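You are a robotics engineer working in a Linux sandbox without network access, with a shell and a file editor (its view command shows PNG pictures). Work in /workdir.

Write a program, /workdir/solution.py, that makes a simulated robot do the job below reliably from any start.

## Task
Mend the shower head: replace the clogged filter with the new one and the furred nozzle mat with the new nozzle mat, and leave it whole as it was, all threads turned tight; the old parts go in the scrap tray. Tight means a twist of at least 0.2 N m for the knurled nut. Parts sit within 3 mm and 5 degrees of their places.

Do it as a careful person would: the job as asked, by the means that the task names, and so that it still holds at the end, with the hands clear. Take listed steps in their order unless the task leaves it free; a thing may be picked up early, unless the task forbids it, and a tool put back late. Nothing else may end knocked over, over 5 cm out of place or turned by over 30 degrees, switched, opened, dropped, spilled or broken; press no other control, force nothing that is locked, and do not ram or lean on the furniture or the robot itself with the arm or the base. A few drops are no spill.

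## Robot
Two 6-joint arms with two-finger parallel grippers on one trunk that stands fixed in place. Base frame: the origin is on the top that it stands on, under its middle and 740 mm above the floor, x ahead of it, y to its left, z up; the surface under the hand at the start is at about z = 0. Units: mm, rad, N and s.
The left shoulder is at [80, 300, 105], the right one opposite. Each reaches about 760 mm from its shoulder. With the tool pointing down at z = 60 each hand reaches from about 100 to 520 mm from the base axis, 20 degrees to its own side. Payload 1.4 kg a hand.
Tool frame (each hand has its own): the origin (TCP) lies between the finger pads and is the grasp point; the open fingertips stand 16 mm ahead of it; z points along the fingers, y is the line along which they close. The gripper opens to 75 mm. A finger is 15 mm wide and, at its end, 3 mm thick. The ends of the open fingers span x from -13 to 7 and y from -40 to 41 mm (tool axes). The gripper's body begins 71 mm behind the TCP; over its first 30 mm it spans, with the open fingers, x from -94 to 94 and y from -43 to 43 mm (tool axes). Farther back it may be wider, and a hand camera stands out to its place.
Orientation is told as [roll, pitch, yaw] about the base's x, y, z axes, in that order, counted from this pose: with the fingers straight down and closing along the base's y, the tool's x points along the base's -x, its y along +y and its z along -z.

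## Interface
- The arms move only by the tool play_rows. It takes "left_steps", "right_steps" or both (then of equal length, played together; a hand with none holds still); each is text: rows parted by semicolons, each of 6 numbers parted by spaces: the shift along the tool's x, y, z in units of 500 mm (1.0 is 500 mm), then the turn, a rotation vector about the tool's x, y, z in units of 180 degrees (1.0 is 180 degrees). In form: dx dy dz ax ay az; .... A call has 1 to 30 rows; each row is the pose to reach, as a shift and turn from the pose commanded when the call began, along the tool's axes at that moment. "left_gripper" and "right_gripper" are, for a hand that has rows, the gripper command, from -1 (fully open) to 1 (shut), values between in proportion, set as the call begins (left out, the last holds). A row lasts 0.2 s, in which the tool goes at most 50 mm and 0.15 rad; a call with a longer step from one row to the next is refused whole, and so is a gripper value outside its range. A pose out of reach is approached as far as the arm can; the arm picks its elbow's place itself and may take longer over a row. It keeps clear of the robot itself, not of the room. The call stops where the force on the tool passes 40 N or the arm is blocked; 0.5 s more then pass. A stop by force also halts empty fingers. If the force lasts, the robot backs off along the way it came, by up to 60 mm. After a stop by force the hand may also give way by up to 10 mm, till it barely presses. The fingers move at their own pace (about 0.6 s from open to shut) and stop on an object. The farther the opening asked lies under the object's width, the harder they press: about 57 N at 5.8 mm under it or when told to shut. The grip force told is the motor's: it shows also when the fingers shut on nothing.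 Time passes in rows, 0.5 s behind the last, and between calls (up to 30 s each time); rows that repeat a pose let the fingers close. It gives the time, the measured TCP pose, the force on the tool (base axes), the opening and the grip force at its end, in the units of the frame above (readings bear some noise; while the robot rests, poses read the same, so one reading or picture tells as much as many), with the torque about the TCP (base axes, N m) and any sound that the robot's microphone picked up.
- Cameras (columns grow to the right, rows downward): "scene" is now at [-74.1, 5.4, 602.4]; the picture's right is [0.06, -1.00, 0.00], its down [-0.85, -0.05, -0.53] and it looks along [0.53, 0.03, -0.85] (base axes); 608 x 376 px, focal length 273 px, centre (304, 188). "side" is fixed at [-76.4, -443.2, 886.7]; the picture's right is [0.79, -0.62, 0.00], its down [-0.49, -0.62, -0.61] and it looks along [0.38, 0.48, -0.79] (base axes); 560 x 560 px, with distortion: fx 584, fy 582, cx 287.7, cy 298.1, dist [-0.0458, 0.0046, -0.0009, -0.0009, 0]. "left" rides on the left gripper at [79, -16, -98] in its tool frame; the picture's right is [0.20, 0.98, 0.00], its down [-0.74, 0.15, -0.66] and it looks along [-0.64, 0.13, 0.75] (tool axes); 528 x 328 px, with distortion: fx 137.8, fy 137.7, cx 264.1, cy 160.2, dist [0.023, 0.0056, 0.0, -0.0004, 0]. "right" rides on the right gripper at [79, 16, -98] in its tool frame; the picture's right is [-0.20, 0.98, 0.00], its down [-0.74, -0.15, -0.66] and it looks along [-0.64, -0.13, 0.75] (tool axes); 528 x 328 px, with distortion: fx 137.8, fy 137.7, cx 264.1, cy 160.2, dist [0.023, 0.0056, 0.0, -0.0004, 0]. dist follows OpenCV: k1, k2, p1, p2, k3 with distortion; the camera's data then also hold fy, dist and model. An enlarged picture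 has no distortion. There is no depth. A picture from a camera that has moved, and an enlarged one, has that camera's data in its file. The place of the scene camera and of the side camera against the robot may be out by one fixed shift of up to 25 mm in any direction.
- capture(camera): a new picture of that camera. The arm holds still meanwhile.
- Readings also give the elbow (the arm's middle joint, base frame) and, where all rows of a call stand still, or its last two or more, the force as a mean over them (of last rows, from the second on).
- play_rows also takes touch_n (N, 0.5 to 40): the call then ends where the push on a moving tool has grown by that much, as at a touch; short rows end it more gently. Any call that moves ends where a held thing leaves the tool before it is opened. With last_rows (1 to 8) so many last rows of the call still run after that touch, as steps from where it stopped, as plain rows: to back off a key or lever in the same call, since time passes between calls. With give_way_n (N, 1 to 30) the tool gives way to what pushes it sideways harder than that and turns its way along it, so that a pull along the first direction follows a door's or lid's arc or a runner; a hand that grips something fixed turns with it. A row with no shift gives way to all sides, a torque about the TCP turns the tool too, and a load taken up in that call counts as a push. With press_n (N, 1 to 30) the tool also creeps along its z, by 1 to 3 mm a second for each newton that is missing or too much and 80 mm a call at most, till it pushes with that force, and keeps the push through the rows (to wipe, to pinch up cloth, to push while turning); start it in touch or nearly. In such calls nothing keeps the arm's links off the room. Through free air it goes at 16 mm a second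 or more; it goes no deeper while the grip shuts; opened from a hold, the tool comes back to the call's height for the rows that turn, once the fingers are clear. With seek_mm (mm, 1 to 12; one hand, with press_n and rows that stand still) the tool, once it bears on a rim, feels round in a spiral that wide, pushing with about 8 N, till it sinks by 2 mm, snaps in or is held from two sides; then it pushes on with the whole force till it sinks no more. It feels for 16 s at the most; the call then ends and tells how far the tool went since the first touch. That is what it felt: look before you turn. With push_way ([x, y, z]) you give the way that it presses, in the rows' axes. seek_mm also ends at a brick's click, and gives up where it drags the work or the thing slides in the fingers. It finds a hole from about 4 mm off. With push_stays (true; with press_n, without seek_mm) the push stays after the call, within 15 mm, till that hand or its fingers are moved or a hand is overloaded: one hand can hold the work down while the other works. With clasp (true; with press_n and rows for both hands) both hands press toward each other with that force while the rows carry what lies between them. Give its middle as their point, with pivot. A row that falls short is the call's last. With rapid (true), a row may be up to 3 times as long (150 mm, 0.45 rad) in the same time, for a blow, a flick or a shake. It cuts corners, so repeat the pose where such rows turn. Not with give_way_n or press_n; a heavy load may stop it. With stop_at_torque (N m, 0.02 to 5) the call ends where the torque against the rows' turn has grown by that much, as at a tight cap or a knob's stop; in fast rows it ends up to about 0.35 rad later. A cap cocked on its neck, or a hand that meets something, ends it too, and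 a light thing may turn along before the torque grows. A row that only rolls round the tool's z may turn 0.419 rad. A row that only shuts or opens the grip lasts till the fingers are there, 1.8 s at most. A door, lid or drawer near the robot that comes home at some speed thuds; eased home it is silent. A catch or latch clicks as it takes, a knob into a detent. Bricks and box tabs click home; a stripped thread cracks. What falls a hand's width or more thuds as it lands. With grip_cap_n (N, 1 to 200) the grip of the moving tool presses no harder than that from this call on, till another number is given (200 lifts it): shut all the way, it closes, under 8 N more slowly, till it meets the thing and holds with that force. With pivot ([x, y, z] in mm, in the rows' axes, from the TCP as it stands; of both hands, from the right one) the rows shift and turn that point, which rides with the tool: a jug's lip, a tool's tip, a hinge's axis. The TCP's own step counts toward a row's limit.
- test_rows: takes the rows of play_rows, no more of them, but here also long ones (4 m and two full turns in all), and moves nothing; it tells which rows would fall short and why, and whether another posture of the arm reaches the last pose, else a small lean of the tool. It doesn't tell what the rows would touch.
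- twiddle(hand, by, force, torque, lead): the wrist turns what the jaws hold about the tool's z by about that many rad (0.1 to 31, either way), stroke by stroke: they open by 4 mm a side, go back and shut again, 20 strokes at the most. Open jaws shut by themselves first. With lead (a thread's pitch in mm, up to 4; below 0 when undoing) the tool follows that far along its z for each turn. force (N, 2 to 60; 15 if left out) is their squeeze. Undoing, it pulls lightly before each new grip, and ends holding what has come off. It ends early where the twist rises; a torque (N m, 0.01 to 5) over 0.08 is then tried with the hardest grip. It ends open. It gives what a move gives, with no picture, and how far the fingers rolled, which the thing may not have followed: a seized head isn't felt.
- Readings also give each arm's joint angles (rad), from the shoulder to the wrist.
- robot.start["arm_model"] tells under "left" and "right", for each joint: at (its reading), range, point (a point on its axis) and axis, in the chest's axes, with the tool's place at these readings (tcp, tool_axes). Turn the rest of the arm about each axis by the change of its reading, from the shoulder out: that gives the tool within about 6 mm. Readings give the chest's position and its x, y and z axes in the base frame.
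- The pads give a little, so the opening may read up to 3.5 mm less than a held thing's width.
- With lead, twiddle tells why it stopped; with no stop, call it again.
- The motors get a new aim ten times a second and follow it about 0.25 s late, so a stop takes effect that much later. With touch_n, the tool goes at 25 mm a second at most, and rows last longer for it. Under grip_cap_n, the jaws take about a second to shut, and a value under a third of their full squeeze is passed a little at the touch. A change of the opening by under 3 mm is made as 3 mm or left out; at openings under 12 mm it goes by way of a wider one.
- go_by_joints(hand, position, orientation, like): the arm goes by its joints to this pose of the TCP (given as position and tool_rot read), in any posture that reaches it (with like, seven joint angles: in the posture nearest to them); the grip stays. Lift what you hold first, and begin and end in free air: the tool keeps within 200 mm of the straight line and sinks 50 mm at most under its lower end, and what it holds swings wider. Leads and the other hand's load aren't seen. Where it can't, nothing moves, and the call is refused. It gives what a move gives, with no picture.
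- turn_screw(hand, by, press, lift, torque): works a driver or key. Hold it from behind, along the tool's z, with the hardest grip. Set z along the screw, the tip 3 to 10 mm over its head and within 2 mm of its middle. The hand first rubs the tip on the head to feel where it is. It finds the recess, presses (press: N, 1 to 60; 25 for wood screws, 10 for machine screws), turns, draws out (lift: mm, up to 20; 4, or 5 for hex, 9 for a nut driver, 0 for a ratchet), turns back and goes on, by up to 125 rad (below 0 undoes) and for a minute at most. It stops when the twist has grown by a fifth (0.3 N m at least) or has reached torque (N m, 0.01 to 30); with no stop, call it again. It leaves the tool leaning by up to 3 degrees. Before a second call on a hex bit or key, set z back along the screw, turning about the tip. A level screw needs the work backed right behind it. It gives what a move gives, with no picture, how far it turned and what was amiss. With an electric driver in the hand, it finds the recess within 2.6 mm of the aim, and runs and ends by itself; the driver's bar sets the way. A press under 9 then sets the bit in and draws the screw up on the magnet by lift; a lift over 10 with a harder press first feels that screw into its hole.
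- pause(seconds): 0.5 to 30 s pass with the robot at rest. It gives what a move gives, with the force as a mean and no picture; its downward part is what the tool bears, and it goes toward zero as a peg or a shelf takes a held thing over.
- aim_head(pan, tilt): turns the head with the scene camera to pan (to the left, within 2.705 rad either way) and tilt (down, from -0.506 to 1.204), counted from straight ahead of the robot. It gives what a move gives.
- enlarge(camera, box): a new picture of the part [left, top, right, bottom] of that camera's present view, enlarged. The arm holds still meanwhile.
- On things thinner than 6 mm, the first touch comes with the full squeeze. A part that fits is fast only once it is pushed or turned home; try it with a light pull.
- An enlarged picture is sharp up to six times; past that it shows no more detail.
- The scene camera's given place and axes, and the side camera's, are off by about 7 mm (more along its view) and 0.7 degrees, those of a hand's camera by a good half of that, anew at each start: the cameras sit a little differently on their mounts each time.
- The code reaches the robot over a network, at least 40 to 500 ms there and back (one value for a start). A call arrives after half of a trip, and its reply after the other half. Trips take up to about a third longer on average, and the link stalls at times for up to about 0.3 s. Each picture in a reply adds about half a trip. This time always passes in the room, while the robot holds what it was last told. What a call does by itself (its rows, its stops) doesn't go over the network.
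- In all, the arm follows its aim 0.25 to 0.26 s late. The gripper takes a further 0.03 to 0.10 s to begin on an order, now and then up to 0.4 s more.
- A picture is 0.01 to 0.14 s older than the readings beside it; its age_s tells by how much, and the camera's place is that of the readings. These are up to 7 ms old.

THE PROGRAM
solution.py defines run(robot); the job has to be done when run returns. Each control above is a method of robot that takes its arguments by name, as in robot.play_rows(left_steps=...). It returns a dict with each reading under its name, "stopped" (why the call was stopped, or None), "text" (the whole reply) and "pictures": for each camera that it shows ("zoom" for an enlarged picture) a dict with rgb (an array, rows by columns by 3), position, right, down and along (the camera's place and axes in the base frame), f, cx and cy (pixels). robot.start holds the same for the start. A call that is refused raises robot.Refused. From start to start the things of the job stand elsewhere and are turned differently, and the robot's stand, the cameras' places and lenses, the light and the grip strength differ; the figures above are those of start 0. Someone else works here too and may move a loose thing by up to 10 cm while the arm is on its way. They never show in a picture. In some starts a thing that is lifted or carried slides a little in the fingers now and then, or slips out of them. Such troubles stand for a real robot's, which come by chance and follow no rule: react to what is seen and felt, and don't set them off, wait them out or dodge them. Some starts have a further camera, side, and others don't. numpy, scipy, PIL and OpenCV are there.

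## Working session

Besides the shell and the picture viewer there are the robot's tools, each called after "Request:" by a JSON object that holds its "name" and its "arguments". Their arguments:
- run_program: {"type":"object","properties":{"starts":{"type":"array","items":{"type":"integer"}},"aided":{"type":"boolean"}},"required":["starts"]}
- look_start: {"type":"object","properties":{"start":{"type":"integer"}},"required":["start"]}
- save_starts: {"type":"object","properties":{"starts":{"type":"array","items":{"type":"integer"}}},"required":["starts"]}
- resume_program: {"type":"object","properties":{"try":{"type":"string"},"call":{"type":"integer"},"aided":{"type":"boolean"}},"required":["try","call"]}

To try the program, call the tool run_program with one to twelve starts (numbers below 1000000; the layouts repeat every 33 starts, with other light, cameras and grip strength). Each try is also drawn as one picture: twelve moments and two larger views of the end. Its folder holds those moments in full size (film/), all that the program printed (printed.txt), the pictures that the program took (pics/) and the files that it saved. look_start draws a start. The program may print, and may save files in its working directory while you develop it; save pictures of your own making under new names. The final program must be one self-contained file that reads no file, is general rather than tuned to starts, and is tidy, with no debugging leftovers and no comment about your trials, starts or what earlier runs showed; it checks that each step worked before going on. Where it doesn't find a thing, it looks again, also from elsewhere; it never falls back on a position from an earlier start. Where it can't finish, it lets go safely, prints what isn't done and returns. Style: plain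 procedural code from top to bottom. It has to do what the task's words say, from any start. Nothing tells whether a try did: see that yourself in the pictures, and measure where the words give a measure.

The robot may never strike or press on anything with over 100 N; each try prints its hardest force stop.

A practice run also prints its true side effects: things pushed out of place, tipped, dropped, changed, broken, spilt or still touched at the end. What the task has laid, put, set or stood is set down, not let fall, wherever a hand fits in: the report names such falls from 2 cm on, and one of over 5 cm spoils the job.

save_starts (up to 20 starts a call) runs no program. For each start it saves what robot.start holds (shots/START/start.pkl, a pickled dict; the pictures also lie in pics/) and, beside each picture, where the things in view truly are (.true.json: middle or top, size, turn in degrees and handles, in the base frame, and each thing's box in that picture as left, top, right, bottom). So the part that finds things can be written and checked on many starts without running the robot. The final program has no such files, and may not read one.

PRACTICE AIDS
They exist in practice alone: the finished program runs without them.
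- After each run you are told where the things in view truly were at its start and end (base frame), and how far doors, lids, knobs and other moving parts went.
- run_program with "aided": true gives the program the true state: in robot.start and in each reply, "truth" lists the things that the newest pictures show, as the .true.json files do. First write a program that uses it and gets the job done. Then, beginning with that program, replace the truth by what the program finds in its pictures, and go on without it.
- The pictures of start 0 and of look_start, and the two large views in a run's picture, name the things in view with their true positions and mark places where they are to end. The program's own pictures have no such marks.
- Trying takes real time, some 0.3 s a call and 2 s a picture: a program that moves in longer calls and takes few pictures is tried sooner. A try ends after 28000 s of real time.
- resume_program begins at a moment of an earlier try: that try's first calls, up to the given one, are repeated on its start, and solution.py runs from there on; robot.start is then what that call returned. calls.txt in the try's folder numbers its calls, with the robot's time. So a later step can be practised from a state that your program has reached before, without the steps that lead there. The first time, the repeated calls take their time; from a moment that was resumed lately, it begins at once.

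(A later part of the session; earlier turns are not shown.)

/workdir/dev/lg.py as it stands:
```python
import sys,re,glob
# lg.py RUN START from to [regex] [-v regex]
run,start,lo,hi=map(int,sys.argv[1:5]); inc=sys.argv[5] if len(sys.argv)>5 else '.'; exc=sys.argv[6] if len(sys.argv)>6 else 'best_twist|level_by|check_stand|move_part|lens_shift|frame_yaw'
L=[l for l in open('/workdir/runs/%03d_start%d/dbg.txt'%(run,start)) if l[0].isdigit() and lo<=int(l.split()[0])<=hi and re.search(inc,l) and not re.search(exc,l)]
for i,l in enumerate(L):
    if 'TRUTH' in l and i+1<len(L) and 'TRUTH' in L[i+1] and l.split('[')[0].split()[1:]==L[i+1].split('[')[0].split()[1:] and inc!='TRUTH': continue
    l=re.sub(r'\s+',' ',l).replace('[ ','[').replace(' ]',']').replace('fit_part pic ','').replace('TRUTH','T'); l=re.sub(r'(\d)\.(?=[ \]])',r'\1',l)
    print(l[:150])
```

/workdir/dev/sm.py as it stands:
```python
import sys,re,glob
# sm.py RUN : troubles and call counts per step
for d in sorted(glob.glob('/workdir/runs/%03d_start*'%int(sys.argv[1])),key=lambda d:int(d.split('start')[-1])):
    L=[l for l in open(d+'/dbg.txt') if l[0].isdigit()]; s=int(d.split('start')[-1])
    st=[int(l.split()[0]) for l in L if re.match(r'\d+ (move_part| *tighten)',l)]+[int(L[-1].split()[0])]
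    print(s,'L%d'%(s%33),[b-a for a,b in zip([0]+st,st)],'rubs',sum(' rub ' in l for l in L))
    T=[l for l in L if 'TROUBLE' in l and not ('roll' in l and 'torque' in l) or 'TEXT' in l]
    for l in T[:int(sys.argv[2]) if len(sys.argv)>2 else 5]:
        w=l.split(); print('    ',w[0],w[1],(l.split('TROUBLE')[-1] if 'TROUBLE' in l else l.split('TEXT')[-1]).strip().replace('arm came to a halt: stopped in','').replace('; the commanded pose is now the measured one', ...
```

Request:
{"name": "run_program", "arguments": {"starts": [6,26,27,28,20,60,61,55,1,2,3,4], "aided": true}}

```text
start 6: the program ran to its end; ended at 1156 s after 495 calls; force stops 0; side effects: none; picture: runs/033_start6/film.png
truly, at the start (base frame, mm): new filter middle [422.0, 22.0, 5.0], turned 101.0 degrees; new nozzle mat middle [327.0, 231.0, 8.0], turned -20.0 degrees; face frame middle [297.0, 16.0, 89.0], turned -84.0 degrees; knurled nut middle [297.0, 16.0, 105.0], turned -84.0 degrees; furred nozzle mat middle [297.0, 16.0, 85.0], turned -84.0 degrees; scrap tray top [261.0, -227.0, 4.0], turned -55.0 degrees; scrap tray middle [261.0, -227.0, 13.0], turned -55.0 degrees; shower head leaflet middle [614.0, -40.0, 133.0], turned -91.0 degrees
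truly, at the end (base frame, mm): new filter middle [297.0, 17.0, 73.0], turned -152.0 degrees; new nozzle mat middle [298.0, 16.0, 85.0], turned -83.0 degrees; face frame middle [297.0, 16.0, 89.0], turned -84.0 degrees; knurled nut middle [297.0, 16.0, 105.0], turned -41.0 degrees; clogged filter middle [296.0, -283.0, 9.0], turned 44.0 degrees; furred nozzle mat middle [244.0, -209.0, 12.0], turned -108.0 degrees; scrap tray top [261.0, -227.0, 4.0], turned -55.0 degrees; scrap tray middle [261.0, -227.0, 13.0], turned -55.0 degrees
The shower head is mended.

start 26: the program ran to its end; ended at 1229 s after 531 calls; force stops 0; side effects: none; picture: runs/033_start26/film.png
truly, at the start (base frame, mm): new filter middle [385.0, -31.0, 5.0], turned 121.0 degrees; new nozzle mat middle [229.0, 228.0, 8.0], turned 135.0 degrees; face frame middle [260.0, 41.0, 89.0], turned -90.0 degrees; knurled nut middle [260.0, 41.0, 105.0], turned -90.0 degrees; furred nozzle mat middle [260.0, 41.0, 85.0], turned -90.0 degrees; scrap tray top [295.0, -233.0, 4.0], turned -117.0 degrees; scrap tray middle [295.0, -233.0, 13.0], turned -117.0 degrees; shower head leaflet middle [572.0, 27.0, 133.0], turned -98.0 degrees
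truly, at the end (base frame, mm): new filter middle [260.0, 41.0, 73.0], turned 77.0 degrees; new nozzle mat middle [260.0, 41.0, 85.0], turned 90.0 degrees; face frame middle [260.0, 41.0, 89.0], turned -90.0 degrees; knurled nut middle [260.0, 41.0, 105.0], turned -72.0 degrees; clogged filter middle [326.0, -180.0, 9.0], turned -167.0 degrees; furred nozzle mat middle [285.0, -254.0, 12.0], turned -129.0 degrees; scrap tray top [295.0, -233.0, 4.0], turned -117.0 degrees; scrap tray middle [295.0, -233.0, 13.0], turned -117.0 degrees; shower head leaflet middle [572.0, 27.0, 133.0], turned -98.0 degrees
The shower head is mended.

start 27: the program ran to its end; ended at 1195 s after 545 calls; force stops 0; side effects: none; picture: runs/033_start27/film.png
truly, at the start (base frame, mm): new filter middle [188.0, 34.0, 5.0], turned -96.0 degrees; new nozzle mat middle [262.0, 196.0, 8.0], turned -83.0 degrees; face frame middle [291.0, 54.0, 89.0], turned -84.0 degrees; knurled nut middle [291.0, 54.0, 105.0], turned -84.0 degrees; furred nozzle mat middle [291.0, 54.0, 85.0], turned -84.0 degrees; scrap tray top [256.0, -129.0, 4.0], turned -45.0 degrees; scrap tray middle [256.0, -129.0, 13.0], turned -45.0 degrees; shower head leaflet middle [520.0, 46.0, 133.0], turned -81.0 degrees
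truly, at the end (base frame, mm): new filter middle [292.0, 54.0, 73.0], turned -87.0 degrees; new nozzle mat middle [291.0, 54.0, 85.0], turned -81.0 degrees; face frame middle [291.0, 55.0, 89.0], turned -84.0 degrees; knurled nut middle [291.0, 54.0, 105.0], turned -37.0 degrees; clogged filter middle [212.0, -89.0, 9.0], turned -119.0 degrees; furred nozzle mat middle [274.0, -147.0, 12.0], turned -117.0 degrees; scrap tray top [256.0, -129.0, 4.0], turned -45.0 degrees; scrap tray middle [256.0, -129.0, 13.0], turned -45.0 degrees; shower head leaflet middle [520.0, 46.0, 133.0], turned -81.0 degrees
The shower head is mended.

start 28: the program ran to its end; ended at 1123 s after 544 calls; force stops 0; side effects: none; picture: runs/033_start28/film.png
truly, at the start (base frame, mm): new filter middle [223.0, -303.0, 5.0], turned -41.0 degrees; new nozzle mat middle [108.0, 139.0, 8.0], turned -36.0 degrees; face frame middle [297.0, -150.0, 89.0], turned -45.0 degrees; knurled nut middle [297.0, -150.0, 105.0], turned -45.0 degrees; furred nozzle mat middle [297.0, -150.0, 85.0], turned -45.0 degrees; scrap tray top [456.0, -365.0, 4.0], turned -71.0 degrees; scrap tray middle [456.0, -365.0, 13.0], turned -71.0 degrees; shower head leaflet middle [444.0, 25.0, 133.0], turned -51.0 degrees
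truly, at the end (base frame, mm): new filter middle [298.0, -150.0, 73.0], turned -10.0 degrees; new nozzle mat middle [297.0, -149.0, 85.0], turned -105.0 degrees; face frame middle [298.0, -149.0, 89.0], turned -45.0 degrees; knurled nut middle [297.0, -150.0, 105.0], turned 144.0 degrees; clogged filter middle [439.0, -300.0, 18.0], turned -88.0 degrees; furred nozzle mat middle [443.0, -330.0, 12.0], turned -82.0 degrees; scrap tray top [456.0, -365.0, 4.0], turned -71.0 degrees; scrap tray middle [456.0, -365.0, 13.0], turned -71.0 degrees; shower head leaflet middle [444.0, 25.0, 133.0], turned -51.0 degrees
The shower head is mended.

start 20: the program ran to its end; ended at 1115 s after 576 calls; force stops 0; side effects: none; picture: runs/033_start20/film.png
truly, at the start (base frame, mm): new filter middle [268.0, -110.0, 5.0], turned -115.0 degrees; new nozzle mat middle [310.0, 172.0, 8.0], turned -24.0 degrees; face frame middle [202.0, -52.0, 89.0], turned -96.0 degrees; knurled nut middle [202.0, -52.0, 105.0], turned -96.0 degrees; furred nozzle mat middle [202.0, -52.0, 85.0], turned -96.0 degrees; scrap tray top [245.0, -288.0, 4.0], turned -115.0 degrees; scrap tray middle [245.0, -288.0, 13.0], turned -115.0 degrees; shower head leaflet middle [540.0, -61.0, 133.0], turned -102.0 degrees
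truly, at the end (base frame, mm): new filter middle [203.0, -53.0, 73.0], turned -81.0 degrees; new nozzle mat middle [202.0, -53.0, 85.0], turned -96.0 degrees; face frame middle [202.0, -52.0, 89.0], turned -95.0 degrees; knurled nut middle [202.0, -52.0, 105.0], turned 37.0 degrees; clogged filter middle [266.0, -239.0, 9.0], turned -178.0 degrees; furred nozzle mat middle [232.0, -311.0, 12.0], turned -157.0 degrees; scrap tray top [245.0, -288.0, 4.0], turned -115.0 degrees; scrap tray middle [245.0, -288.0, 13.0], turned -115.0 degrees; shower head leaflet middle [540.0, -61.0, 133.0], turned -102.0 degrees
The shower head is mended.

start 60: the program ran to its end; ended at 1097 s after 524 calls; force stops 0; side effects: none; picture: runs/033_start60/film.png
truly, at the start (base frame, mm): new filter middle [188.0, 34.0, 5.0], turned -96.0 degrees; new nozzle mat middle [262.0, 196.0, 8.0], turned -83.0 degrees; face frame middle [291.0, 54.0, 89.0], turned -84.0 degrees; knurled nut middle [291.0, 54.0, 105.0], turned -84.0 degrees; furred nozzle mat middle [291.0, 54.0, 85.0], turned -84.0 degrees; scrap tray top [256.0, -129.0, 4.0], turned -45.0 degrees; scrap tray middle [256.0, -129.0, 13.0], turned -45.0 degrees; shower head leaflet middle [520.0, 46.0, 133.0], turned -81.0 degrees
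truly, at the end (base frame, mm): new filter middle [292.0, 55.0, 73.0], turned -107.0 degrees; new nozzle mat middle [291.0, 54.0, 85.0], turned -84.0 degrees; face frame middle [292.0, 54.0, 89.0], turned -85.0 degrees; knurled nut middle [291.0, 54.0, 105.0], turned -32.0 degrees; clogged filter middle [219.0, -99.0, 11.0], turned -133.0 degrees; furred nozzle mat middle [272.0, -146.0, 12.0], turned -110.0 degrees; scrap tray top [256.0, -129.0, 4.0], turned -45.0 degrees; scrap tray middle [256.0, -129.0, 13.0], turned -45.0 degrees; shower head leaflet middle [520.0, 46.0, 133.0], turned -81.0 degrees
The shower head is mended.

start 61: the program ran to its end; ended at 643 s after 356 calls; force stops 0; side effects: none; picture: runs/033_start61/film.png
truly, at the start (base frame, mm): new filter middle [223.0, -303.0, 5.0], turned -41.0 degrees; new nozzle mat middle [108.0, 139.0, 8.0], turned -36.0 degrees; face frame middle [297.0, -150.0, 89.0], turned -45.0 degrees; knurled nut middle [297.0, -150.0, 105.0], turned -45.0 degrees; furred nozzle mat middle [297.0, -150.0, 85.0], turned -45.0 degrees; scrap tray top [456.0, -365.0, 4.0], turned -71.0 degrees; scrap tray middle [456.0, -365.0, 13.0], turned -71.0 degrees; shower head leaflet middle [444.0, 25.0, 133.0], turned -51.0 degrees
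truly, at the end (base frame, mm): new filter middle [298.0, -150.0, 73.0], turned -9.0 degrees; new nozzle mat middle [250.0, 372.0, 8.0], turned 60.0 degrees; face frame middle [180.0, -26.0, 8.0], turned -8.0 degrees; knurled nut middle [301.0, -376.0, 8.0], turned -25.0 degrees; clogged filter middle [438.0, -304.0, 9.0], turned -78.0 degrees; furred nozzle mat middle [466.0, -386.0, 12.0], turned -23.0 degrees; scrap tray top [456.0, -365.0, 4.0], turned -71.0 degrees; scrap tray middle [456.0, -365.0, 13.0], turned -71.0 degrees; shower head leaflet middle [444.0, 25.0, 133.0], turned -51.0 degrees
Not done: fitting the new mat, refitting the frame, tightening the nut, because there is no free place for the new mat.

start 55: the program ran to its end; ended at 1120 s after 500 calls; force stops 0; side effects: none; picture: runs/033_start55/film.png
truly, at the start (base frame, mm): new filter middle [302.0, -113.0, 5.0], turned 4.0 degrees; new nozzle mat middle [227.0, -367.0, 8.0], turned -142.0 degrees; face frame middle [125.0, -123.0, 89.0], turned 88.0 degrees; knurled nut middle [125.0, -123.0, 105.0], turned 88.0 degrees; furred nozzle mat middle [125.0, -123.0, 85.0], turned 88.0 degrees; scrap tray top [226.0, 109.0, 4.0], turned 86.0 degrees; scrap tray middle [226.0, 109.0, 13.0], turned 86.0 degrees
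truly, at the end (base frame, mm): new filter middle [124.0, -123.0, 73.0], turned -46.0 degrees; new nozzle mat middle [125.0, -123.0, 85.0], turned -91.0 degrees; face frame middle [124.0, -123.0, 89.0], turned 89.0 degrees; knurled nut middle [125.0, -123.0, 105.0], turned -87.0 degrees; clogged filter middle [222.0, 45.0, 9.0], turned 164.0 degrees; furred nozzle mat middle [229.0, 131.0, 12.0], turned 85.0 degrees; scrap tray top [226.0, 109.0, 4.0], turned 86.0 degrees; scrap tray middle [226.0, 109.0, 13.0], turned 86.0 degrees
The shower head is mended.

start 1: the program ran to its end; ended at 1107 s after 519 calls; force stops 0; side effects: none; picture: runs/033_start1/film.png
truly, at the start (base frame, mm): new filter middle [152.0, 23.0, 5.0], turned -28.0 degrees; new nozzle mat middle [190.0, 147.0, 8.0], turned -169.0 degrees; face frame middle [293.0, -29.0, 89.0], turned -93.0 degrees; knurled nut middle [293.0, -29.0, 105.0], turned -93.0 degrees; furred nozzle mat middle [293.0, -29.0, 85.0], turned -93.0 degrees; scrap tray top [238.0, -202.0, 4.0], turned -117.0 degrees; shower head leaflet middle [534.0, -134.0, 133.0], turned -84.0 degrees; scrap tray middle [238.0, -202.0, 13.0], turned -117.0 degrees
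truly, at the end (base frame, mm): new filter middle [293.0, -30.0, 73.0], turned -106.0 degrees; new nozzle mat middle [294.0, -29.0, 85.0], turned 86.0 degrees; face frame middle [293.0, -29.0, 89.0], turned -92.0 degrees; knurled nut middle [293.0, -29.0, 105.0], turned 102.0 degrees; clogged filter middle [265.0, -150.0, 9.0], turned -143.0 degrees; furred nozzle mat middle [229.0, -224.0, 12.0], turned -117.0 degrees; scrap tray top [238.0, -202.0, 4.0], turned -117.0 degrees; scrap tray middle [238.0, -202.0, 13.0], turned -117.0 degrees; shower head leaflet middle [534.0, -134.0, 133.0], turned -84.0 degrees
The shower head is mended.

start 2: the program ran to its end; ended at 1107 s after 509 calls; force stops 0; side effects: none; picture: runs/033_start2/film.png
truly, at the start (base frame, mm): new filter middle [8.0, -127.0, 5.0], turned -166.0 degrees; new nozzle mat middle [330.0, -205.0, 8.0], turned -154.0 degrees; face frame middle [113.0, -116.0, 89.0], turned 84.0 degrees; knurled nut middle [113.0, -116.0, 105.0], turned 84.0 degrees; furred nozzle mat middle [113.0, -116.0, 85.0], turned 84.0 degrees; scrap tray top [223.0, 102.0, 4.0], turned 87.0 degrees; scrap tray middle [223.0, 102.0, 13.0], turned 87.0 degrees
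truly, at the end (base frame, mm): new filter middle [113.0, -116.0, 73.0], turned -12.0 degrees; new nozzle mat middle [113.0, -116.0, 85.0], turned -95.0 degrees; face frame middle [114.0, -117.0, 89.0], turned 84.0 degrees; knurled nut middle [113.0, -116.0, 105.0], turned -84.0 degrees; clogged filter middle [215.0, 42.0, 9.0], turned 163.0 degrees; furred nozzle mat middle [219.0, 122.0, 12.0], turned 76.0 degrees; scrap tray top [223.0, 102.0, 4.0], turned 87.0 degrees; scrap tray middle [223.0, 102.0, 13.0], turned 87.0 degrees
The shower head is mended.

start 3: the program ran to its end; ended at 1122 s after 563 calls; force stops 0; side effects: none; picture: runs/033_start3/film.png
truly, at the start (base frame, mm): new filter middle [135.0, -82.0, 5.0], turned 80.0 degrees; new nozzle mat middle [223.0, 136.0, 8.0], turned -60.0 degrees; face frame middle [251.0, -65.0, 89.0], turned -93.0 degrees; knurled nut middle [251.0, -65.0, 105.0], turned -93.0 degrees; furred nozzle mat middle [251.0, -65.0, 85.0], turned -93.0 degrees; scrap tray top [252.0, -285.0, 4.0], turned -85.0 degrees; scrap tray middle [252.0, -285.0, 13.0], turned -85.0 degrees; shower head leaflet middle [553.0, -57.0, 133.0], turned -105.0 degrees
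truly, at the end (base frame, mm): new filter middle [251.0, -65.0, 73.0], turned -91.0 degrees; new nozzle mat middle [251.0, -65.0, 85.0], turned -94.0 degrees; face frame middle [251.0, -65.0, 89.0], turned -93.0 degrees; knurled nut middle [251.0, -65.0, 105.0], turned -98.0 degrees; clogged filter middle [256.0, -346.0, 9.0], turned 22.0 degrees; furred nozzle mat middle [248.0, -266.0, 12.0], turned -60.0 degrees; scrap tray top [252.0, -285.0, 4.0], turned -85.0 degrees; scrap tray middle [252.0, -285.0, 13.0], turned -85.0 degrees; shower head leaflet middle [553.0, -57.0, 133.0], turned -105.0 degrees
The shower head is mended.

start 4: the program ran to its end; ended at 1317 s after 661 calls; force stops 0; side effects: none; picture: runs/033_start4/film.png
truly, at the start (base frame, mm): new filter middle [151.0, 172.0, 5.0], turned 106.0 degrees; new nozzle mat middle [290.0, 336.0, 8.0], turned 125.0 degrees; face frame middle [278.0, 64.0, 89.0], turned -94.0 degrees; knurled nut middle [278.0, 64.0, 105.0], turned -94.0 degrees; furred nozzle mat middle [278.0, 64.0, 85.0], turned -94.0 degrees; scrap tray top [242.0, -193.0, 4.0], turned -104.0 degrees; scrap tray middle [242.0, -193.0, 13.0], turned -104.0 degrees; shower head leaflet middle [598.0, 94.0, 133.0], turned -100.0 degrees
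truly, at the end (base frame, mm): new filter middle [277.0, 63.0, 73.0], turned 115.0 degrees; new nozzle mat middle [277.0, 64.0, 85.0], turned 78.0 degrees; face frame middle [277.0, 63.0, 89.0], turned 9.0 degrees; knurled nut middle [282.0, 29.0, 89.0], turned -73.0 degrees; clogged filter middle [259.0, -133.0, 9.0], turned -150.0 degrees; furred nozzle mat middle [235.0, -215.0, 12.0], turned -119.0 degrees; scrap tray top [242.0, -193.0, 4.0], turned -104.0 degrees; scrap tray middle [242.0, -193.0, 13.0], turned -104.0 degrees; shower head leaflet middle [598.0, 94.0, 133.0], turned -100.0 degrees
Not done: tightening the nut, because the fingers do not get down beside the nut.
```

```bash
cd /workdir/dev && python3 sm.py 33 4 | cut -c1-200; python3 lg.py 33 4 395 520 . 'level_by|lens_shift|frame_yaw|rated| 4 0 |choose|recover|pick_up L nut $' | head -70
```

```text
1 L1 [32, 114, 34, 29, 30, 48, 74, 50, 32, 69] rubs 4
2 L2 [39, 111, 37, 48, 28, 49, 49, 40, 32, 69] rubs 4
3 L3 [32, 120, 35, 100, 41, 47, 44, 40, 32, 65] rubs 3
     225 scrap the old mat finds no level rest
     253 scrap the old mat finds no level rest
     298 grasp the fingers did not get the old filter
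4 L4 [39, 112, 35, 37, 28, 46, 41, 55, 136, 14, 115] rubs 3
     409 start_nut the left  row 6 (left hand): the held thing left the tool
     515 set_aside the nut finds no level rest
     543 tighten the fingers do not get the nut
     566 grasp the fingers do not get down beside the nut
6 L6 [32, 113, 34, 37, 28, 64, 45, 36, 34, 66] rubs 2
     256 pick_up the new filter is not where it was thought to be
20 L20 [39, 115, 36, 36, 29, 80, 86, 40, 32, 76] rubs 2
26 L26 [46, 111, 35, 54, 35, 59, 41, 36, 31, 77] rubs 1
     207 take_off the right  row 8 (right hand): the held thing left the tool
     293 settle something is in the left hand's way
27 L27 [32, 110, 35, 59, 31, 78, 44, 42, 34, 74] rubs 2
28 L28 [46, 111, 35, 48, 30, 44, 80, 42, 30, 71] rubs 4
55 L22 [32, 119, 36, 31, 29, 49, 47, 46, 34, 70] rubs 3
60 L27 [46, 115, 35, 37, 26, 78, 44, 39, 33, 66] rubs 3
61 L28 [32, 113, 38, 45, 30, 46, 47] rubs 1
     326 free_spot there is no free place for the new mat
     327 free_spot there is no free place for the new mat
     328 free_spot there is no free place for the new mat
     329 free_spot there is no free place for the new mat
395 go_over L nut [259.3 221 0] [0 0 1] -> 1.17 
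397 nut [259.3 221 4] 60 8 -> fit[257.3 221.5 -2.5] tilt[0 2] 0.95 
399 nut [257.3 221.5 -2.5] 25 8 -> fit[257.9 220.5 -2] tilt[-0.3 2] 1.00 
399 is_upturned fit[257.9 220.5 -2] tilt[-0.3 2] 1.00 -> False 
402 settle L [258 220.4 20.5] 1.17 1.50 -> at[258.6 220.5 21.6] F[-1 -0 -1] Tz0.03 o43.9 g0 
405 settle L [258 220.4 0.5] 1.17 1.00 -> at[258.2 220.6 1.1] F[-0 -0 1] Tz-0.02 o43.9 g0 
406 T knurled nut [245, 218, 8, -11, 0] 
406 grasp L nut [258 220.4 0.5] 1.17 -> at[258.5 220.9 1.2] F[-0 1 -0] Tz0.02 o25.5 g54 
407 T knurled nut [246, 218, 29, -11, 0] 
408 nut [258.8 221.1 19.3] 12 8 -> fit[258.6 220.8 17.8] tilt[-0.4 0.9] 0.84 
408 check_grip L -> tip[0.8 -0 20.1] lean[0 0] spin67.4 
408 start_nut L 
409 T knurled nut [277, 187, 8, 108, 180] 
409 STOPPED stopped in row 6 (left hand): the held thing left the tool; the commanded pose is now the measured one 
409 start_nut L TROUBLE the left arm came to a halt: stopped in row 6 (left hand): the held thing left the tool; the commanded pose is now the measure
411 pick_up L nut 
413 go_over L nut [258.1 221.1 0] [0 0 1] -> 1.17 
415 nut [258.1 221.1 4] 60 8 -> fit[289.3 190.4 -1.9] tilt[-0 -1.2] 0.97 
417 go_over L nut [289.3 190.4 -1.9] [0 0 1] -> 0.88 
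419 nut [289.3 190.4 4] 60 8 -> fit[290.8 191.7 -6.8] tilt[0.3 0.4] 0.85 
421 nut [290.8 191.7 -6.8] 25 8 -> fit[293.4 191.5 -5.9] tilt[0.3 0.6] 0.97 
421 is_upturned fit[293.4 191.5 -5.9] tilt[0.3 0.6] 0.97 -> True 
423 go_over L nut [293.4 191.5 -0] [-0 -0 -1] -> 1.75 
426 settle L [292.3 187.6 32] 1.75 1.50 -> at[291.7 188 31.7] F[-2 0 -0] Tz-0.01 o54.4 g0 
439 sink L [292.3 187.6 30] 1.75 -12 -> 1.15 at[292.8 187.8 1.5] F[1 2 1] Tz-0.05 o54.4 g0 
441 T knurled nut [281, 186, 8, 108, 180] 
441 grasp_tumbled_nut L fit[293.4 191.5 -5.9] tilt[0.3 0.6] 0.97 -> (1.75 [-0 -0 -1]) 
444 T knurled nut [273, 191, 126, 56, 109] 
444 go_over L nut [293.4 191.5 -5.9] -> 0.29 
444 check_grip L -> tip[-1 0 18] lean[-0.3 35.5] spin67.4 
444 set_aside L (L) 
445 free_spot nut (L L) -> [300 224 0] 
447 T knurled nut [278, 222, 112, 63, 109] 
447 go_over L nut [300 224 0] -> 0.29 
447 check_grip L -> tip[-1 0 18] lean[-0.3 35.5] spin67.4 
455 T knurled nut [283, 220, 15, 64, 108] 
456 sink L [300 224 26.7] 0.29 -30.00 -> 11.53 at[301.8 223.3 11.6] F[2 -1 -1] Tz-0.03 o25.5 g54 
457 T knurled nut [277, 218, 13, 102, 85] 
458 pick_up L nut 
460 go_over L nut [301.8 223.3 0] [0 0 1] -> 0.29 
462 nut [301.8 223.3 4] 60 8 -> fit[292.8 225.1 -20.7] tilt[-0.4 0.4] 0.00 
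462 fit_lying_nut pic [301.8 223.3 4] 60 -> fit[289.6 222 0] tilt[0 0] 0.60 
464 go_over L nut [289.6 222 -0] [0 0 1] -> 0.29 
466 nut [289.6 222 4] 60 8 -> fit[293.9 224.9 -19.6] tilt[2.3 0.7] 0.00 
466 fit_lying_nut pic [289.6 222 4] 60 -> fit[288.8 221.5 0] tilt[0 0] 0.65 
468 nut [288.8 221.5 -0] 25 8 -> fit[285.4 219.1 5.7] tilt[-0.7 0] 0.52 
468 fit_lying_nut pic [288.8 221.5 -0] 25 -> fit[289.4 219 0] tilt[0 0] 0.22 
471 settle L [285.4 219.1 28.2] 0.29 1.50 -> at[284.3 218.7 28.8] F[0 0 -0] Tz-0.01 o45.6 g0 
474 settle L [285.4 219.1 8.2] 0.29 1.00 -> at[285.6 219.5 7.7] F[1 -1 0] Tz0.01 o45.6 g0 
475 T knurled nut [276, 216, 13, 100, 85] 
475 grasp L nut [285.4 219.1 8.2] 0.29 -> at[285.3 219.3 7.7] F[1 -0 0] Tz-0.02 o25.5 g55 
477 T knurled nut [276, 216, 32, 99, 86] 
477 nut [284.8 219.4 24.5] 12 8 -> fit[276 219.1 36.2] tilt[7.1 0.7] 0.59 
477 check_grip L -> tip[9.3 -0.7 6.9] lean[0 0] spin67.4 
477 set_aside L (L) 
478 free_spot nut (L L) -> [276 224 0] 
480 T knurled nut [275, 221, 103, 100, 86] 
480 go_over L nut [276 224 0] -> 0.29 
481 nut [275.6 224.4 107.1] 12 8 -> fit[277 224.6 106.1] tilt[6.8 -0.2] 0.64 
481 check_grip L -> tip[8 -0.5 7.8] lean[0 0] spin67.4 
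484 T knurled nut [275, 222, 13, 101, 85] 
486 sink L [276 224 18] 0.29 -30.00 -> 15.71 at[276 224.3 16] F[1 -1 0] Tz-0.04 o25.5 g54 
488 pick_up L nut 
490 go_over L nut [276 224.3 0] [0 0 1] -> 0.29 
492 nut [276 224.3 4] 60 8 -> fit[291.3 228.5 -13.8] tilt[0 6.7] 0.00 
492 fit_lying_nut pic [276 224.3 4] 60 -> fit[288.2 225.6 0] tilt[0 0] 0.67 
494 go_over L nut [288.2 225.6 -0] [0 0 1] -> 0.29 
496 nut [288.2 225.6 4] 60 8 -> fit[291.3 229.2 -16.6] tilt[-0.2 5.2] 0.00 
496 fit_lying_nut pic [288.2 225.6 4] 60 -> fit[288.3 226.4 0] tilt[0 0] 0.67 
498 nut [288.3 226.4 -0] 25 8 -> fit[283.4 224.6 6.2] tilt[-1.3 1.5] 0.52 
```

```bash
cd /workdir/dev && python3 lg.py 33 4 498 570 . 'level_by|lens_shift|frame_yaw|rated| 4 0 |choose|pick_up L nut $|settle' | head -50; grep -h "left the tool" /workdir/runs/0{20,23,28,33}_start*/dbg.txt -B40 | grep -E "TROUBLE.*left the tool" | cut -c1-40 | wc -l; for f in /workdir/runs/0{20,23,28,33}_start*/dbg.txt; do awk -v f=$(echo $f | cut -d/ -f4) '/move_part/{s=$3" "$4" "$5} /TRUTH/{t=$0} /STOPPED.*left the tool/{gsub(/ +/," ",t); print f, s, $6, t}' $f; done
```

```text
498 nut [288.3 226.4 -0] 25 8 -> fit[283.4 224.6 6.2] tilt[-1.3 1.5] 0.52 
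498 fit_lying_nut pic [288.3 226.4 -0] 25 -> fit[288 224.7 0] tilt[0 0] 0.26 
505 grasp L nut [283.5 224.6 8.7] 0.29 -> at[282.5 224.6 8.8] F[-1 0 1] Tz0.03 o24.8 g54 
506 T knurled nut [274, 222, 32, 101, 85] 
507 nut [281.1 225.2 25.3] 12 8 -> fit[271.1 224.4 38.3] tilt[6.4 2.8] 0.62 
507 check_grip L -> tip[10.6 -1.2 5.6] lean[0 0] spin67.4 
507 set_aside L (L) 
508 free_spot nut (L L) -> [272 224 0] 
510 T knurled nut [273, 221, 98, 100, 85] 
510 go_over L nut [272 224 0] -> 0.29 
511 nut [271 223.6 104.5] 12 8 -> fit[271.7 223.8 104] tilt[6.6 2.2] 0.60 
511 check_grip L -> tip[9.9 -1 6.1] lean[0 0] spin67.4 
513 T knurled nut [273, 221, 13, 100, 85] 
515 sink L [272 224 18] 0.29 -30.00 -> 18.35 at[271.3 224.1 18.7] F[-1 -0 1] Tz0.02 o24.8 g54 
515 set_aside L (L) TROUBLE the nut finds no level rest 
515 recover nut 
515 start_nut L 
521 T knurled nut [291, 72, 109, 132, 90] 
522 T new nozzle mat [278, 64, 85, 86, 0] 
522 T knurled nut [290, 73, 109, 132, 90] 
523 sink L [291.5 66.3 112.8] 1.50 96.33 -> 114.99 at[292.3 64.8 115.2] F[-1 1 4] Tz0.00 o24.8 g54 
524 T new filter [277, 63, 73, 115, 0] 
524 T new nozzle mat [277, 64, 85, 78, 0] 
524 T face frame [277, 64, 89, 19, 0] 
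524 T knurled nut [275, 47, 110, -46, 92] 
524 roll L (1.50 -1.50) (111.66 110.66) [0 0 0] -> at[299.4 60.4 117.1] F[1 -2 8] Tz0.10 o24.8 g54 
525 roll L (-1.50 -1.50) (110.66 114.66) [0 0 0] -> at[299.2 60.9 117.2] F[0 0 3] Tz0.05 o24.8 g55 
527 T knurled nut [270, 52, 110, -45, 92] 
527 comes_off L -> False at[294.9 64.8 117.7] F[0 -1 6] Tz0.01 o24.8 g54 
529 T knurled nut [268, 55, 110, -41, 90] 
529 tighten L 
531 T knurled nut [273, 49, 110, 20, 89] 
531 roll L (-1.49 1.50) (118.56 106.00) -> at[286.2 69.2 96] F[5 -4 2] Tz-0.11 o49.6 g0 
532 T knurled nut [282, 29, 89, -73, 180] 
543 tighten L TROUBLE the fingers do not get the nut 
543 recover nut 
543 check_stand L 
550 pick_up L nut 
552 go_over L nut [293.2 66.6 88] [0 0 1] -> 0.73 
554 nut [293.2 66.6 4] 60 8 -> fit[345.3 16.6 3.9] tilt[1.3 1.8] 0.42 
554 fit_lying_nut pic [293.2 66.6 4] 60 -> fit[254.2 31.7 0] tilt[0 0] 0.18 
555 nut [292 67 87.2] 60 8 -> fit[296 32.3 82] tilt[1 -0.5] 0.90 
557 go_over L nut [296 32.3 82] [0 0 1] -> 1.02 
559 nut [296 32.3 4] 60 8 -> fit[289.2 4 -20.7] tilt[0.8 0.1] 0.00 
559 fit_lying_nut pic [296 32.3 4] 60 -> fit[245 82.4 0] tilt[0 0] 0.05 
560 nut [291.8 67 87.2] 60 8 -> fit[301 33 74.4] tilt[2.1 -0.1] 0.86 
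562 nut [301 33 74.4] 25 8 -> fit[301 33.4 76.7] tilt[-0.1 0.2] 0.99 
566 grasp L nut [301.1 33.4 79.2] 1.02 TROUBLE the fingers do not get down beside the nut 
566 recover nut 
566 check_stand L 
11
023_start10 frame set_aside  23 169 TRUTH face frame [257, -348, 24, -147, 12]
023_start21 nut set_aside  14 130 TRUTH knurled nut [354, -198, 8, -36, 0]
023_start24 nut fasten  5 436 TRUTH knurled nut [212, 42, 8, -6, 0]
028_start22 nut fasten  25 387 TRUTH knurled nut [229, -183, 8, 155, 0]
028_start26 frame set_aside  6 164 TRUTH furred nozzle mat [260, 41, 85, -90, 0]
028_start26 nut fasten  15 599 TRUTH knurled nut [387, 105, 13, 143, 85]
028_start26 nut fasten  9 699 TRUTH knurled nut [417, 369, 8, -80, 0]
028_start28 nut fasten  14 454 TRUTH knurled nut [310, -331, 8, 170, 0]
028_start6 frame set_aside  16 169 TRUTH face frame [284, 209, 16, -66, 8]
033_start26 old mat scrap 8 207 TRUTH furred nozzle mat [260, 40, 86, -84, 0]
033_start4 nut fasten  6 409 TRUTH knurled nut [277, 187, 8, 108, 180]
```

```bash
cd /workdir/dev && python3 lg.py 33 61 0 330 'free_spot|spot' xx | head; ls /workdir/runs/033_start61/map_* | head -8; python3 - <<'E'
import cv2,numpy as np,glob
m=cv2.imread('/workdir/runs/033_start61/map_0326.png')
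def px(x,y): return (int((x+600)/4),int((y+800)/4))
for f in((60,300),(60,-300)): cv2.circle(m,px(*f),112,(0,255,0),1)
cv2.circle(m,px(297,-150),15,(0,255,255),1); cv2.circle(m,px(0,0),2,(255,255,255),-1)
m=np.ascontiguousarray(m.transpose(1,0,2)[::-1,::-1])[60:320,30:370]
m=cv2.resize(m,None,fx=376/260,fy=376/260)
s=cv2.imread(glob.glob('/workdir/runs/033_start61/pics/326_*.png')[0])
cv2.imwrite('/workdir/pics/m.png',np.hstack([m[:376],s]))
E
```

```text
21 spot head pic -> [330 -158 0] 
31 spot new mat pic -> [92 148 0] 
31 spot new filter pic -> [214 -308 0] 
130 free_spot nut (R) -> [292 -376 0] 
169 free_spot frame (R) -> [172 -24 0] 
326 free_spot new mat (L R) TROUBLE there is no free place for the new mat 
327 free_spot new mat (L R) TROUBLE there is no free place for the new mat 
328 free_spot new mat (L R) TROUBLE there is no free place for the new mat 
329 free_spot new mat (L R) TROUBLE there is no free place for the new mat 
330 free_spot new mat (L R) TROUBLE there is no free place for the new mat 
/workdir/runs/033_start61/map_0021.png
/workdir/runs/033_start61/map_0031.png
/workdir/runs/033_start61/map_0032.png
/workdir/runs/033_start61/map_0130.png
/workdir/runs/033_start61/map_0169.png
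/workdir/runs/033_start61/map_0207.png
/workdir/runs/033_start61/map_0326.png
/workdir/runs/033_start61/map_0327.pngTraceback (most recent call last):
  File "<stdin>", line 8, in <module>
IndexError: list index out of range
```

View /workdir/pics/m.png

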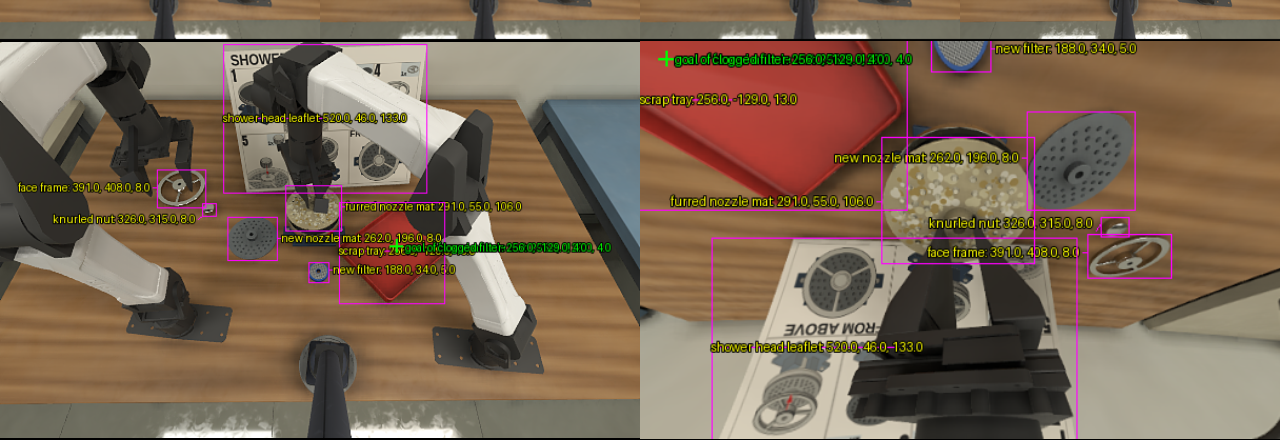

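```bash
cd /workdir/dev && python3 - <<'E'
import cv2,numpy as np,glob
L=[]
for n in (169,326):
    m=cv2.imread('/workdir/runs/033_start61/map_%04d.png'%n)
    def px(x,y): return (int((x+600)/4),int((y+800)/4))
    for f in((60,300),(60,-300)): cv2.circle(m,px(*f),112,(0,255,0),1)
    cv2.circle(m,px(297,-150),15,(0,255,255),1); cv2.circle(m,px(0,0),2,(255,255,255),-1)
    L.append(np.ascontiguousarray(m.transpose(1,0,2)[::-1,::-1])[60:320,30:370])
s=cv2.imread(sorted(glob.glob('/workdir/runs/033_start61/pics/*_scene.png'))[-2])
cv2.imwrite('/workdir/pics/m.png',np.hstack(L+[cv2.resize(s,(420,260))]))
E
```

```text
(no output)
```

View /workdir/pics/m.png

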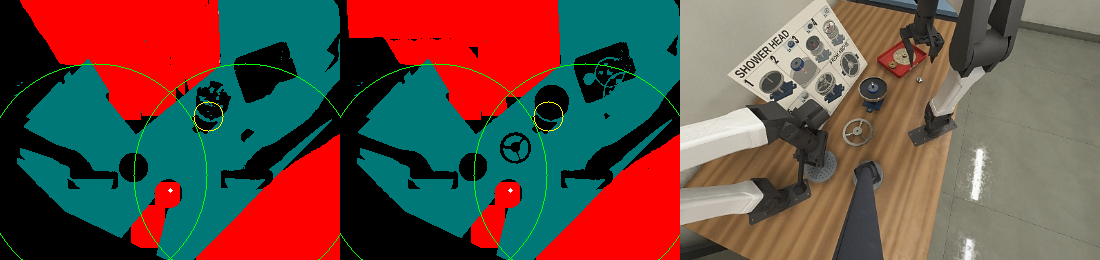

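```bash
cd /workdir/dev && python3 lg.py 33 28 205 272 'fit_tray|go_over|sink|TRUTH (furred|clogged|scrap)' xx | head -24; echo; python3 lg.py 33 60 205 260 'fit_tray|go_over|sink|TRUTH (furred|clogged|scrap)|check_grip' xx | tail -18;  echo; python3 lg.py 33 3 205 300 'fit_tray|go_over|sink|TRUTH (furred|clogged|scrap)|check_grip|TROUB' xx | head -50
```

```text
206 fit_tray pic [452 -360 -0] 260 arr -> {0.94 [428 -308 0] 1.88} 
208 T furred nozzle mat [441, -332, 172, -82, 8] 
208 go_over R old mat [435.4 -330.8 4] -> -1.17 
210 fit_tray pic [428 -308 0] 260 arr -> {0.85 [448 -368 4] 1.88} 
212 T furred nozzle mat [464, -385, 97, -89, 1] 
212 go_over R old mat [455.4 -390.8 8] -> -1.17 
213 T furred nozzle mat [465, -385, 97, -89, 1] 
214 fit_tray pic [448 -368 0] 260 arr -> {0.93 [428 -308 0] 1.88} 
216 T furred nozzle mat [441, -332, 173, -82, 8] 
216 go_over R old mat [435.4 -330.8 4] -> -1.17 
218 fit_tray pic [428 -308 0] 260 arr -> {0.84 [452 -368 0] 1.88} 
220 T furred nozzle mat [468, -386, 98, -89, 1] 
220 go_over R old mat [459.4 -390.8 4] -> -1.17 
222 fit_tray pic [452 -368 0] 260 arr -> {0.95 [428 -308 0] 1.88} 
224 T furred nozzle mat [441, -332, 173, -82, 8] 
224 go_over R old mat [435.4 -330.8 4] -> -1.17 
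226 fit_tray pic [428 -308 0] 260 arr -> {0.84 [452 -368 0] 1.88} 
234 T furred nozzle mat [444, -330, 12, -82, 1] 
236 sink R [435.4 -330.8 22.1] -1.18 -26.00 -> 4.07 at[435.3 -331.7 4.5] F[-0 1 1] Tz0.04 o22.8 g52 
237 T furred nozzle mat [444, -330, 12, -82, 0] 
240 fit_tray pic [452 -368 0] 260 arr -> {0.89 [448 -364 4] 1.88} 
253 T clogged filter [435, -302, 201, -78, 12] 
253 go_over R old filter [429.5 -306.9 8] -> -1.17 
255 fit_tray pic [448 -364 0] 260 arr -> {0.77 [448 -364 4] 1.88} 

218 T furred nozzle mat [269, -149, 61, -110, 0] 
218 check_grip R -> tip[1.6 -0.9 21] lean[-0.1 0] spin256.3 
219 T furred nozzle mat [269, -149, 60, -110, 0] 
219 fit_tray pic [220 -132 0] 260 arr -> {0.89 [220 -128 8] 2.36} 
227 T furred nozzle mat [272, -146, 12, -110, 1] 
229 sink R [237 -145 30] -1.17 -18.00 -> 11.82 at[236.2 -144.8 12] F[-1 -1 0] Tz0.00 o22.9 g56 
230 T furred nozzle mat [272, -146, 12, -110, 0] 
233 fit_tray pic [220 -128 0] 260 arr -> {0.94 [220 -128 8] 2.36} 
248 T clogged filter [211, -81, 151, -131, 0] 
248 go_over R old filter [177.6 -85.6 12] -> -1.90 
249 check_grip R -> tip[10.7 1.6 4.1] lean[0 0] spin256.3 
250 fit_tray pic [220 -128 0] 260 arr -> {0.92 [224 -132 8] 2.36} 
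253 T clogged filter [219, -99, 12, -134, 1] 
253 T furred nozzle mat [272, -146, 11, -110, 0] 
255 sink R [181.6 -89.6 30] -1.93 -18.00 -> 26.56 at[181.5 -89.9 27.2] F[0 -0 1] Tz0.03 o42.5 g57 
256 T clogged filter [219, -99, 11, -133, 5] 
256 T furred nozzle mat [272, -146, 12, -110, 0] 
259 fit_tray pic [224 -132 0] 260 arr -> {0.90 [220 -128 12] 2.36} 

205 check_grip R -> tip[0.5 -0.2 22.4] lean[0.7 0.6] spin388.8 
206 T clogged filter [251, -65, 73, -92, 0] 
206 fit_tray pic [232 -184 0] 260 arr -> {0.67 [248 -308 -16] 1.68} 
208 T furred nozzle mat [248, -282, 120, -134, 1] 
208 go_over R old mat [245.5 -284.1 -12] -> -1.17 
209 check_grip R -> tip[0.7 -0.2 22.6] lean[0.6 0.6] spin421.1 
210 fit_tray pic [248 -308 -0] 260 arr -> {0.87 [236 -184 0] 1.68} 
212 T furred nozzle mat [240, -208, 136, -112, 1] 
212 go_over R old mat [238.5 -207.9 4] -> -1.17 
213 check_grip R -> tip[0.4 -0.4 22.2] lean[0.6 0.5] spin268.3 
214 fit_tray pic [236 -184 0] 260 arr -> {0.68 [248 -308 -16] 1.68} 
216 T furred nozzle mat [249, -283, 120, -134, 1] 
216 go_over R old mat [245.5 -284.1 -12] -> -1.17 
217 check_grip R -> tip[0.6 -0 22.4] lean[0.6 0.7] spin421.1 
218 fit_tray pic [248 -308 -0] 260 arr -> {0.88 [236 -184 0] 1.68} 
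220 T furred nozzle mat [240, -207, 136, -112, 1] 
220 go_over R old mat [238.5 -207.9 4] -> -1.17 
221 check_grip R -> tip[0.2 -0.3 22.2] lean[0.6 0.5] spin389.3 
222 fit_tray pic [236 -184 0] 260 arr -> {0.69 [248 -308 -16] 1.68} 
224 T furred nozzle mat [242, -205, 32, -112, 1] 
225 sink R [238.5 -207.9 22.1] -1.17 -26.00 -> 24.96 at[237.6 -206.1 25.1] F[-2 -0 -1] Tz0.02 o21.7 g52 
225 scrap R TROUBLE the old mat finds no level rest 
227 T furred nozzle mat [248, -281, 119, -134, 1] 
227 go_over R old mat [245.5 -284.1 -12] -> -1.17 
228 T furred nozzle mat [248, -282, 119, -134, 1] 
228 check_grip R -> tip[0.6 -0.3 22.4] lean[0.9 1.4] spin300.5 
229 fit_tray pic [248 -308 -0] 260 arr -> {0.87 [232 -184 0] 1.73} 
231 T furred nozzle mat [237, -207, 135, -111, 1] 
231 go_over R old mat [235.8 -207.7 4] -> -1.17 
232 check_grip R -> tip[0.8 -0.5 22.1] lean[0.9 1.5] spin150.1 
233 fit_tray pic [232 -184 0] 260 arr -> {0.67 [248 -308 -16] 1.68} 
235 T furred nozzle mat [248, -282, 120, -133, 1] 
235 go_over R old mat [245.5 -284.1 -12] -> -1.17 
236 T furred nozzle mat [248, -282, 119, -133, 1] 
236 check_grip R -> tip[1.2 -0.2 23] lean[0.9 1.4] spin392.1 
237 fit_tray pic [248 -308 -0] 260 arr -> {0.88 [236 -184 0] 1.68} 
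239 T furred nozzle mat [240, -208, 135, -110, 1] 
239 go_over R old mat [238.5 -207.9 4] -> -1.17 
240 check_grip R -> tip[0.4 -0.2 23.4] lean[0.7 1] spin151.5 
241 fit_tray pic [236 -184 0] 260 arr -> {0.69 [248 -304 -12] 1.68} 
243 T furred nozzle mat [249, -279, 121, -131, 1] 
243 go_over R old mat [245.5 -280.1 -8] -> -1.17 
244 check_grip R -> tip[0.5 -0.3 23.6] lean[0.5 1.1] spin92.9 
245 fit_tray pic [248 -304 -0] 260 arr -> {0.86 [232 -180 4] 1.73} 
247 T furred nozzle mat [237, -203, 135, -109, 1] 
247 go_over R old mat [235.8 -203.7 8] -> -1.17 
248 T furred nozzle mat [237, -203, 135, -108, 1] 
248 check_grip R -> tip[0.5 -0.3 23.5] lean[0.5 1.2] spin91.5 
249 fit_tray pic [232 -180 0] 260 arr -> {0.74 [248 -308 -16] 1.68} 
252 T furred nozzle mat [239, -201, 33, -108, 1] 
```

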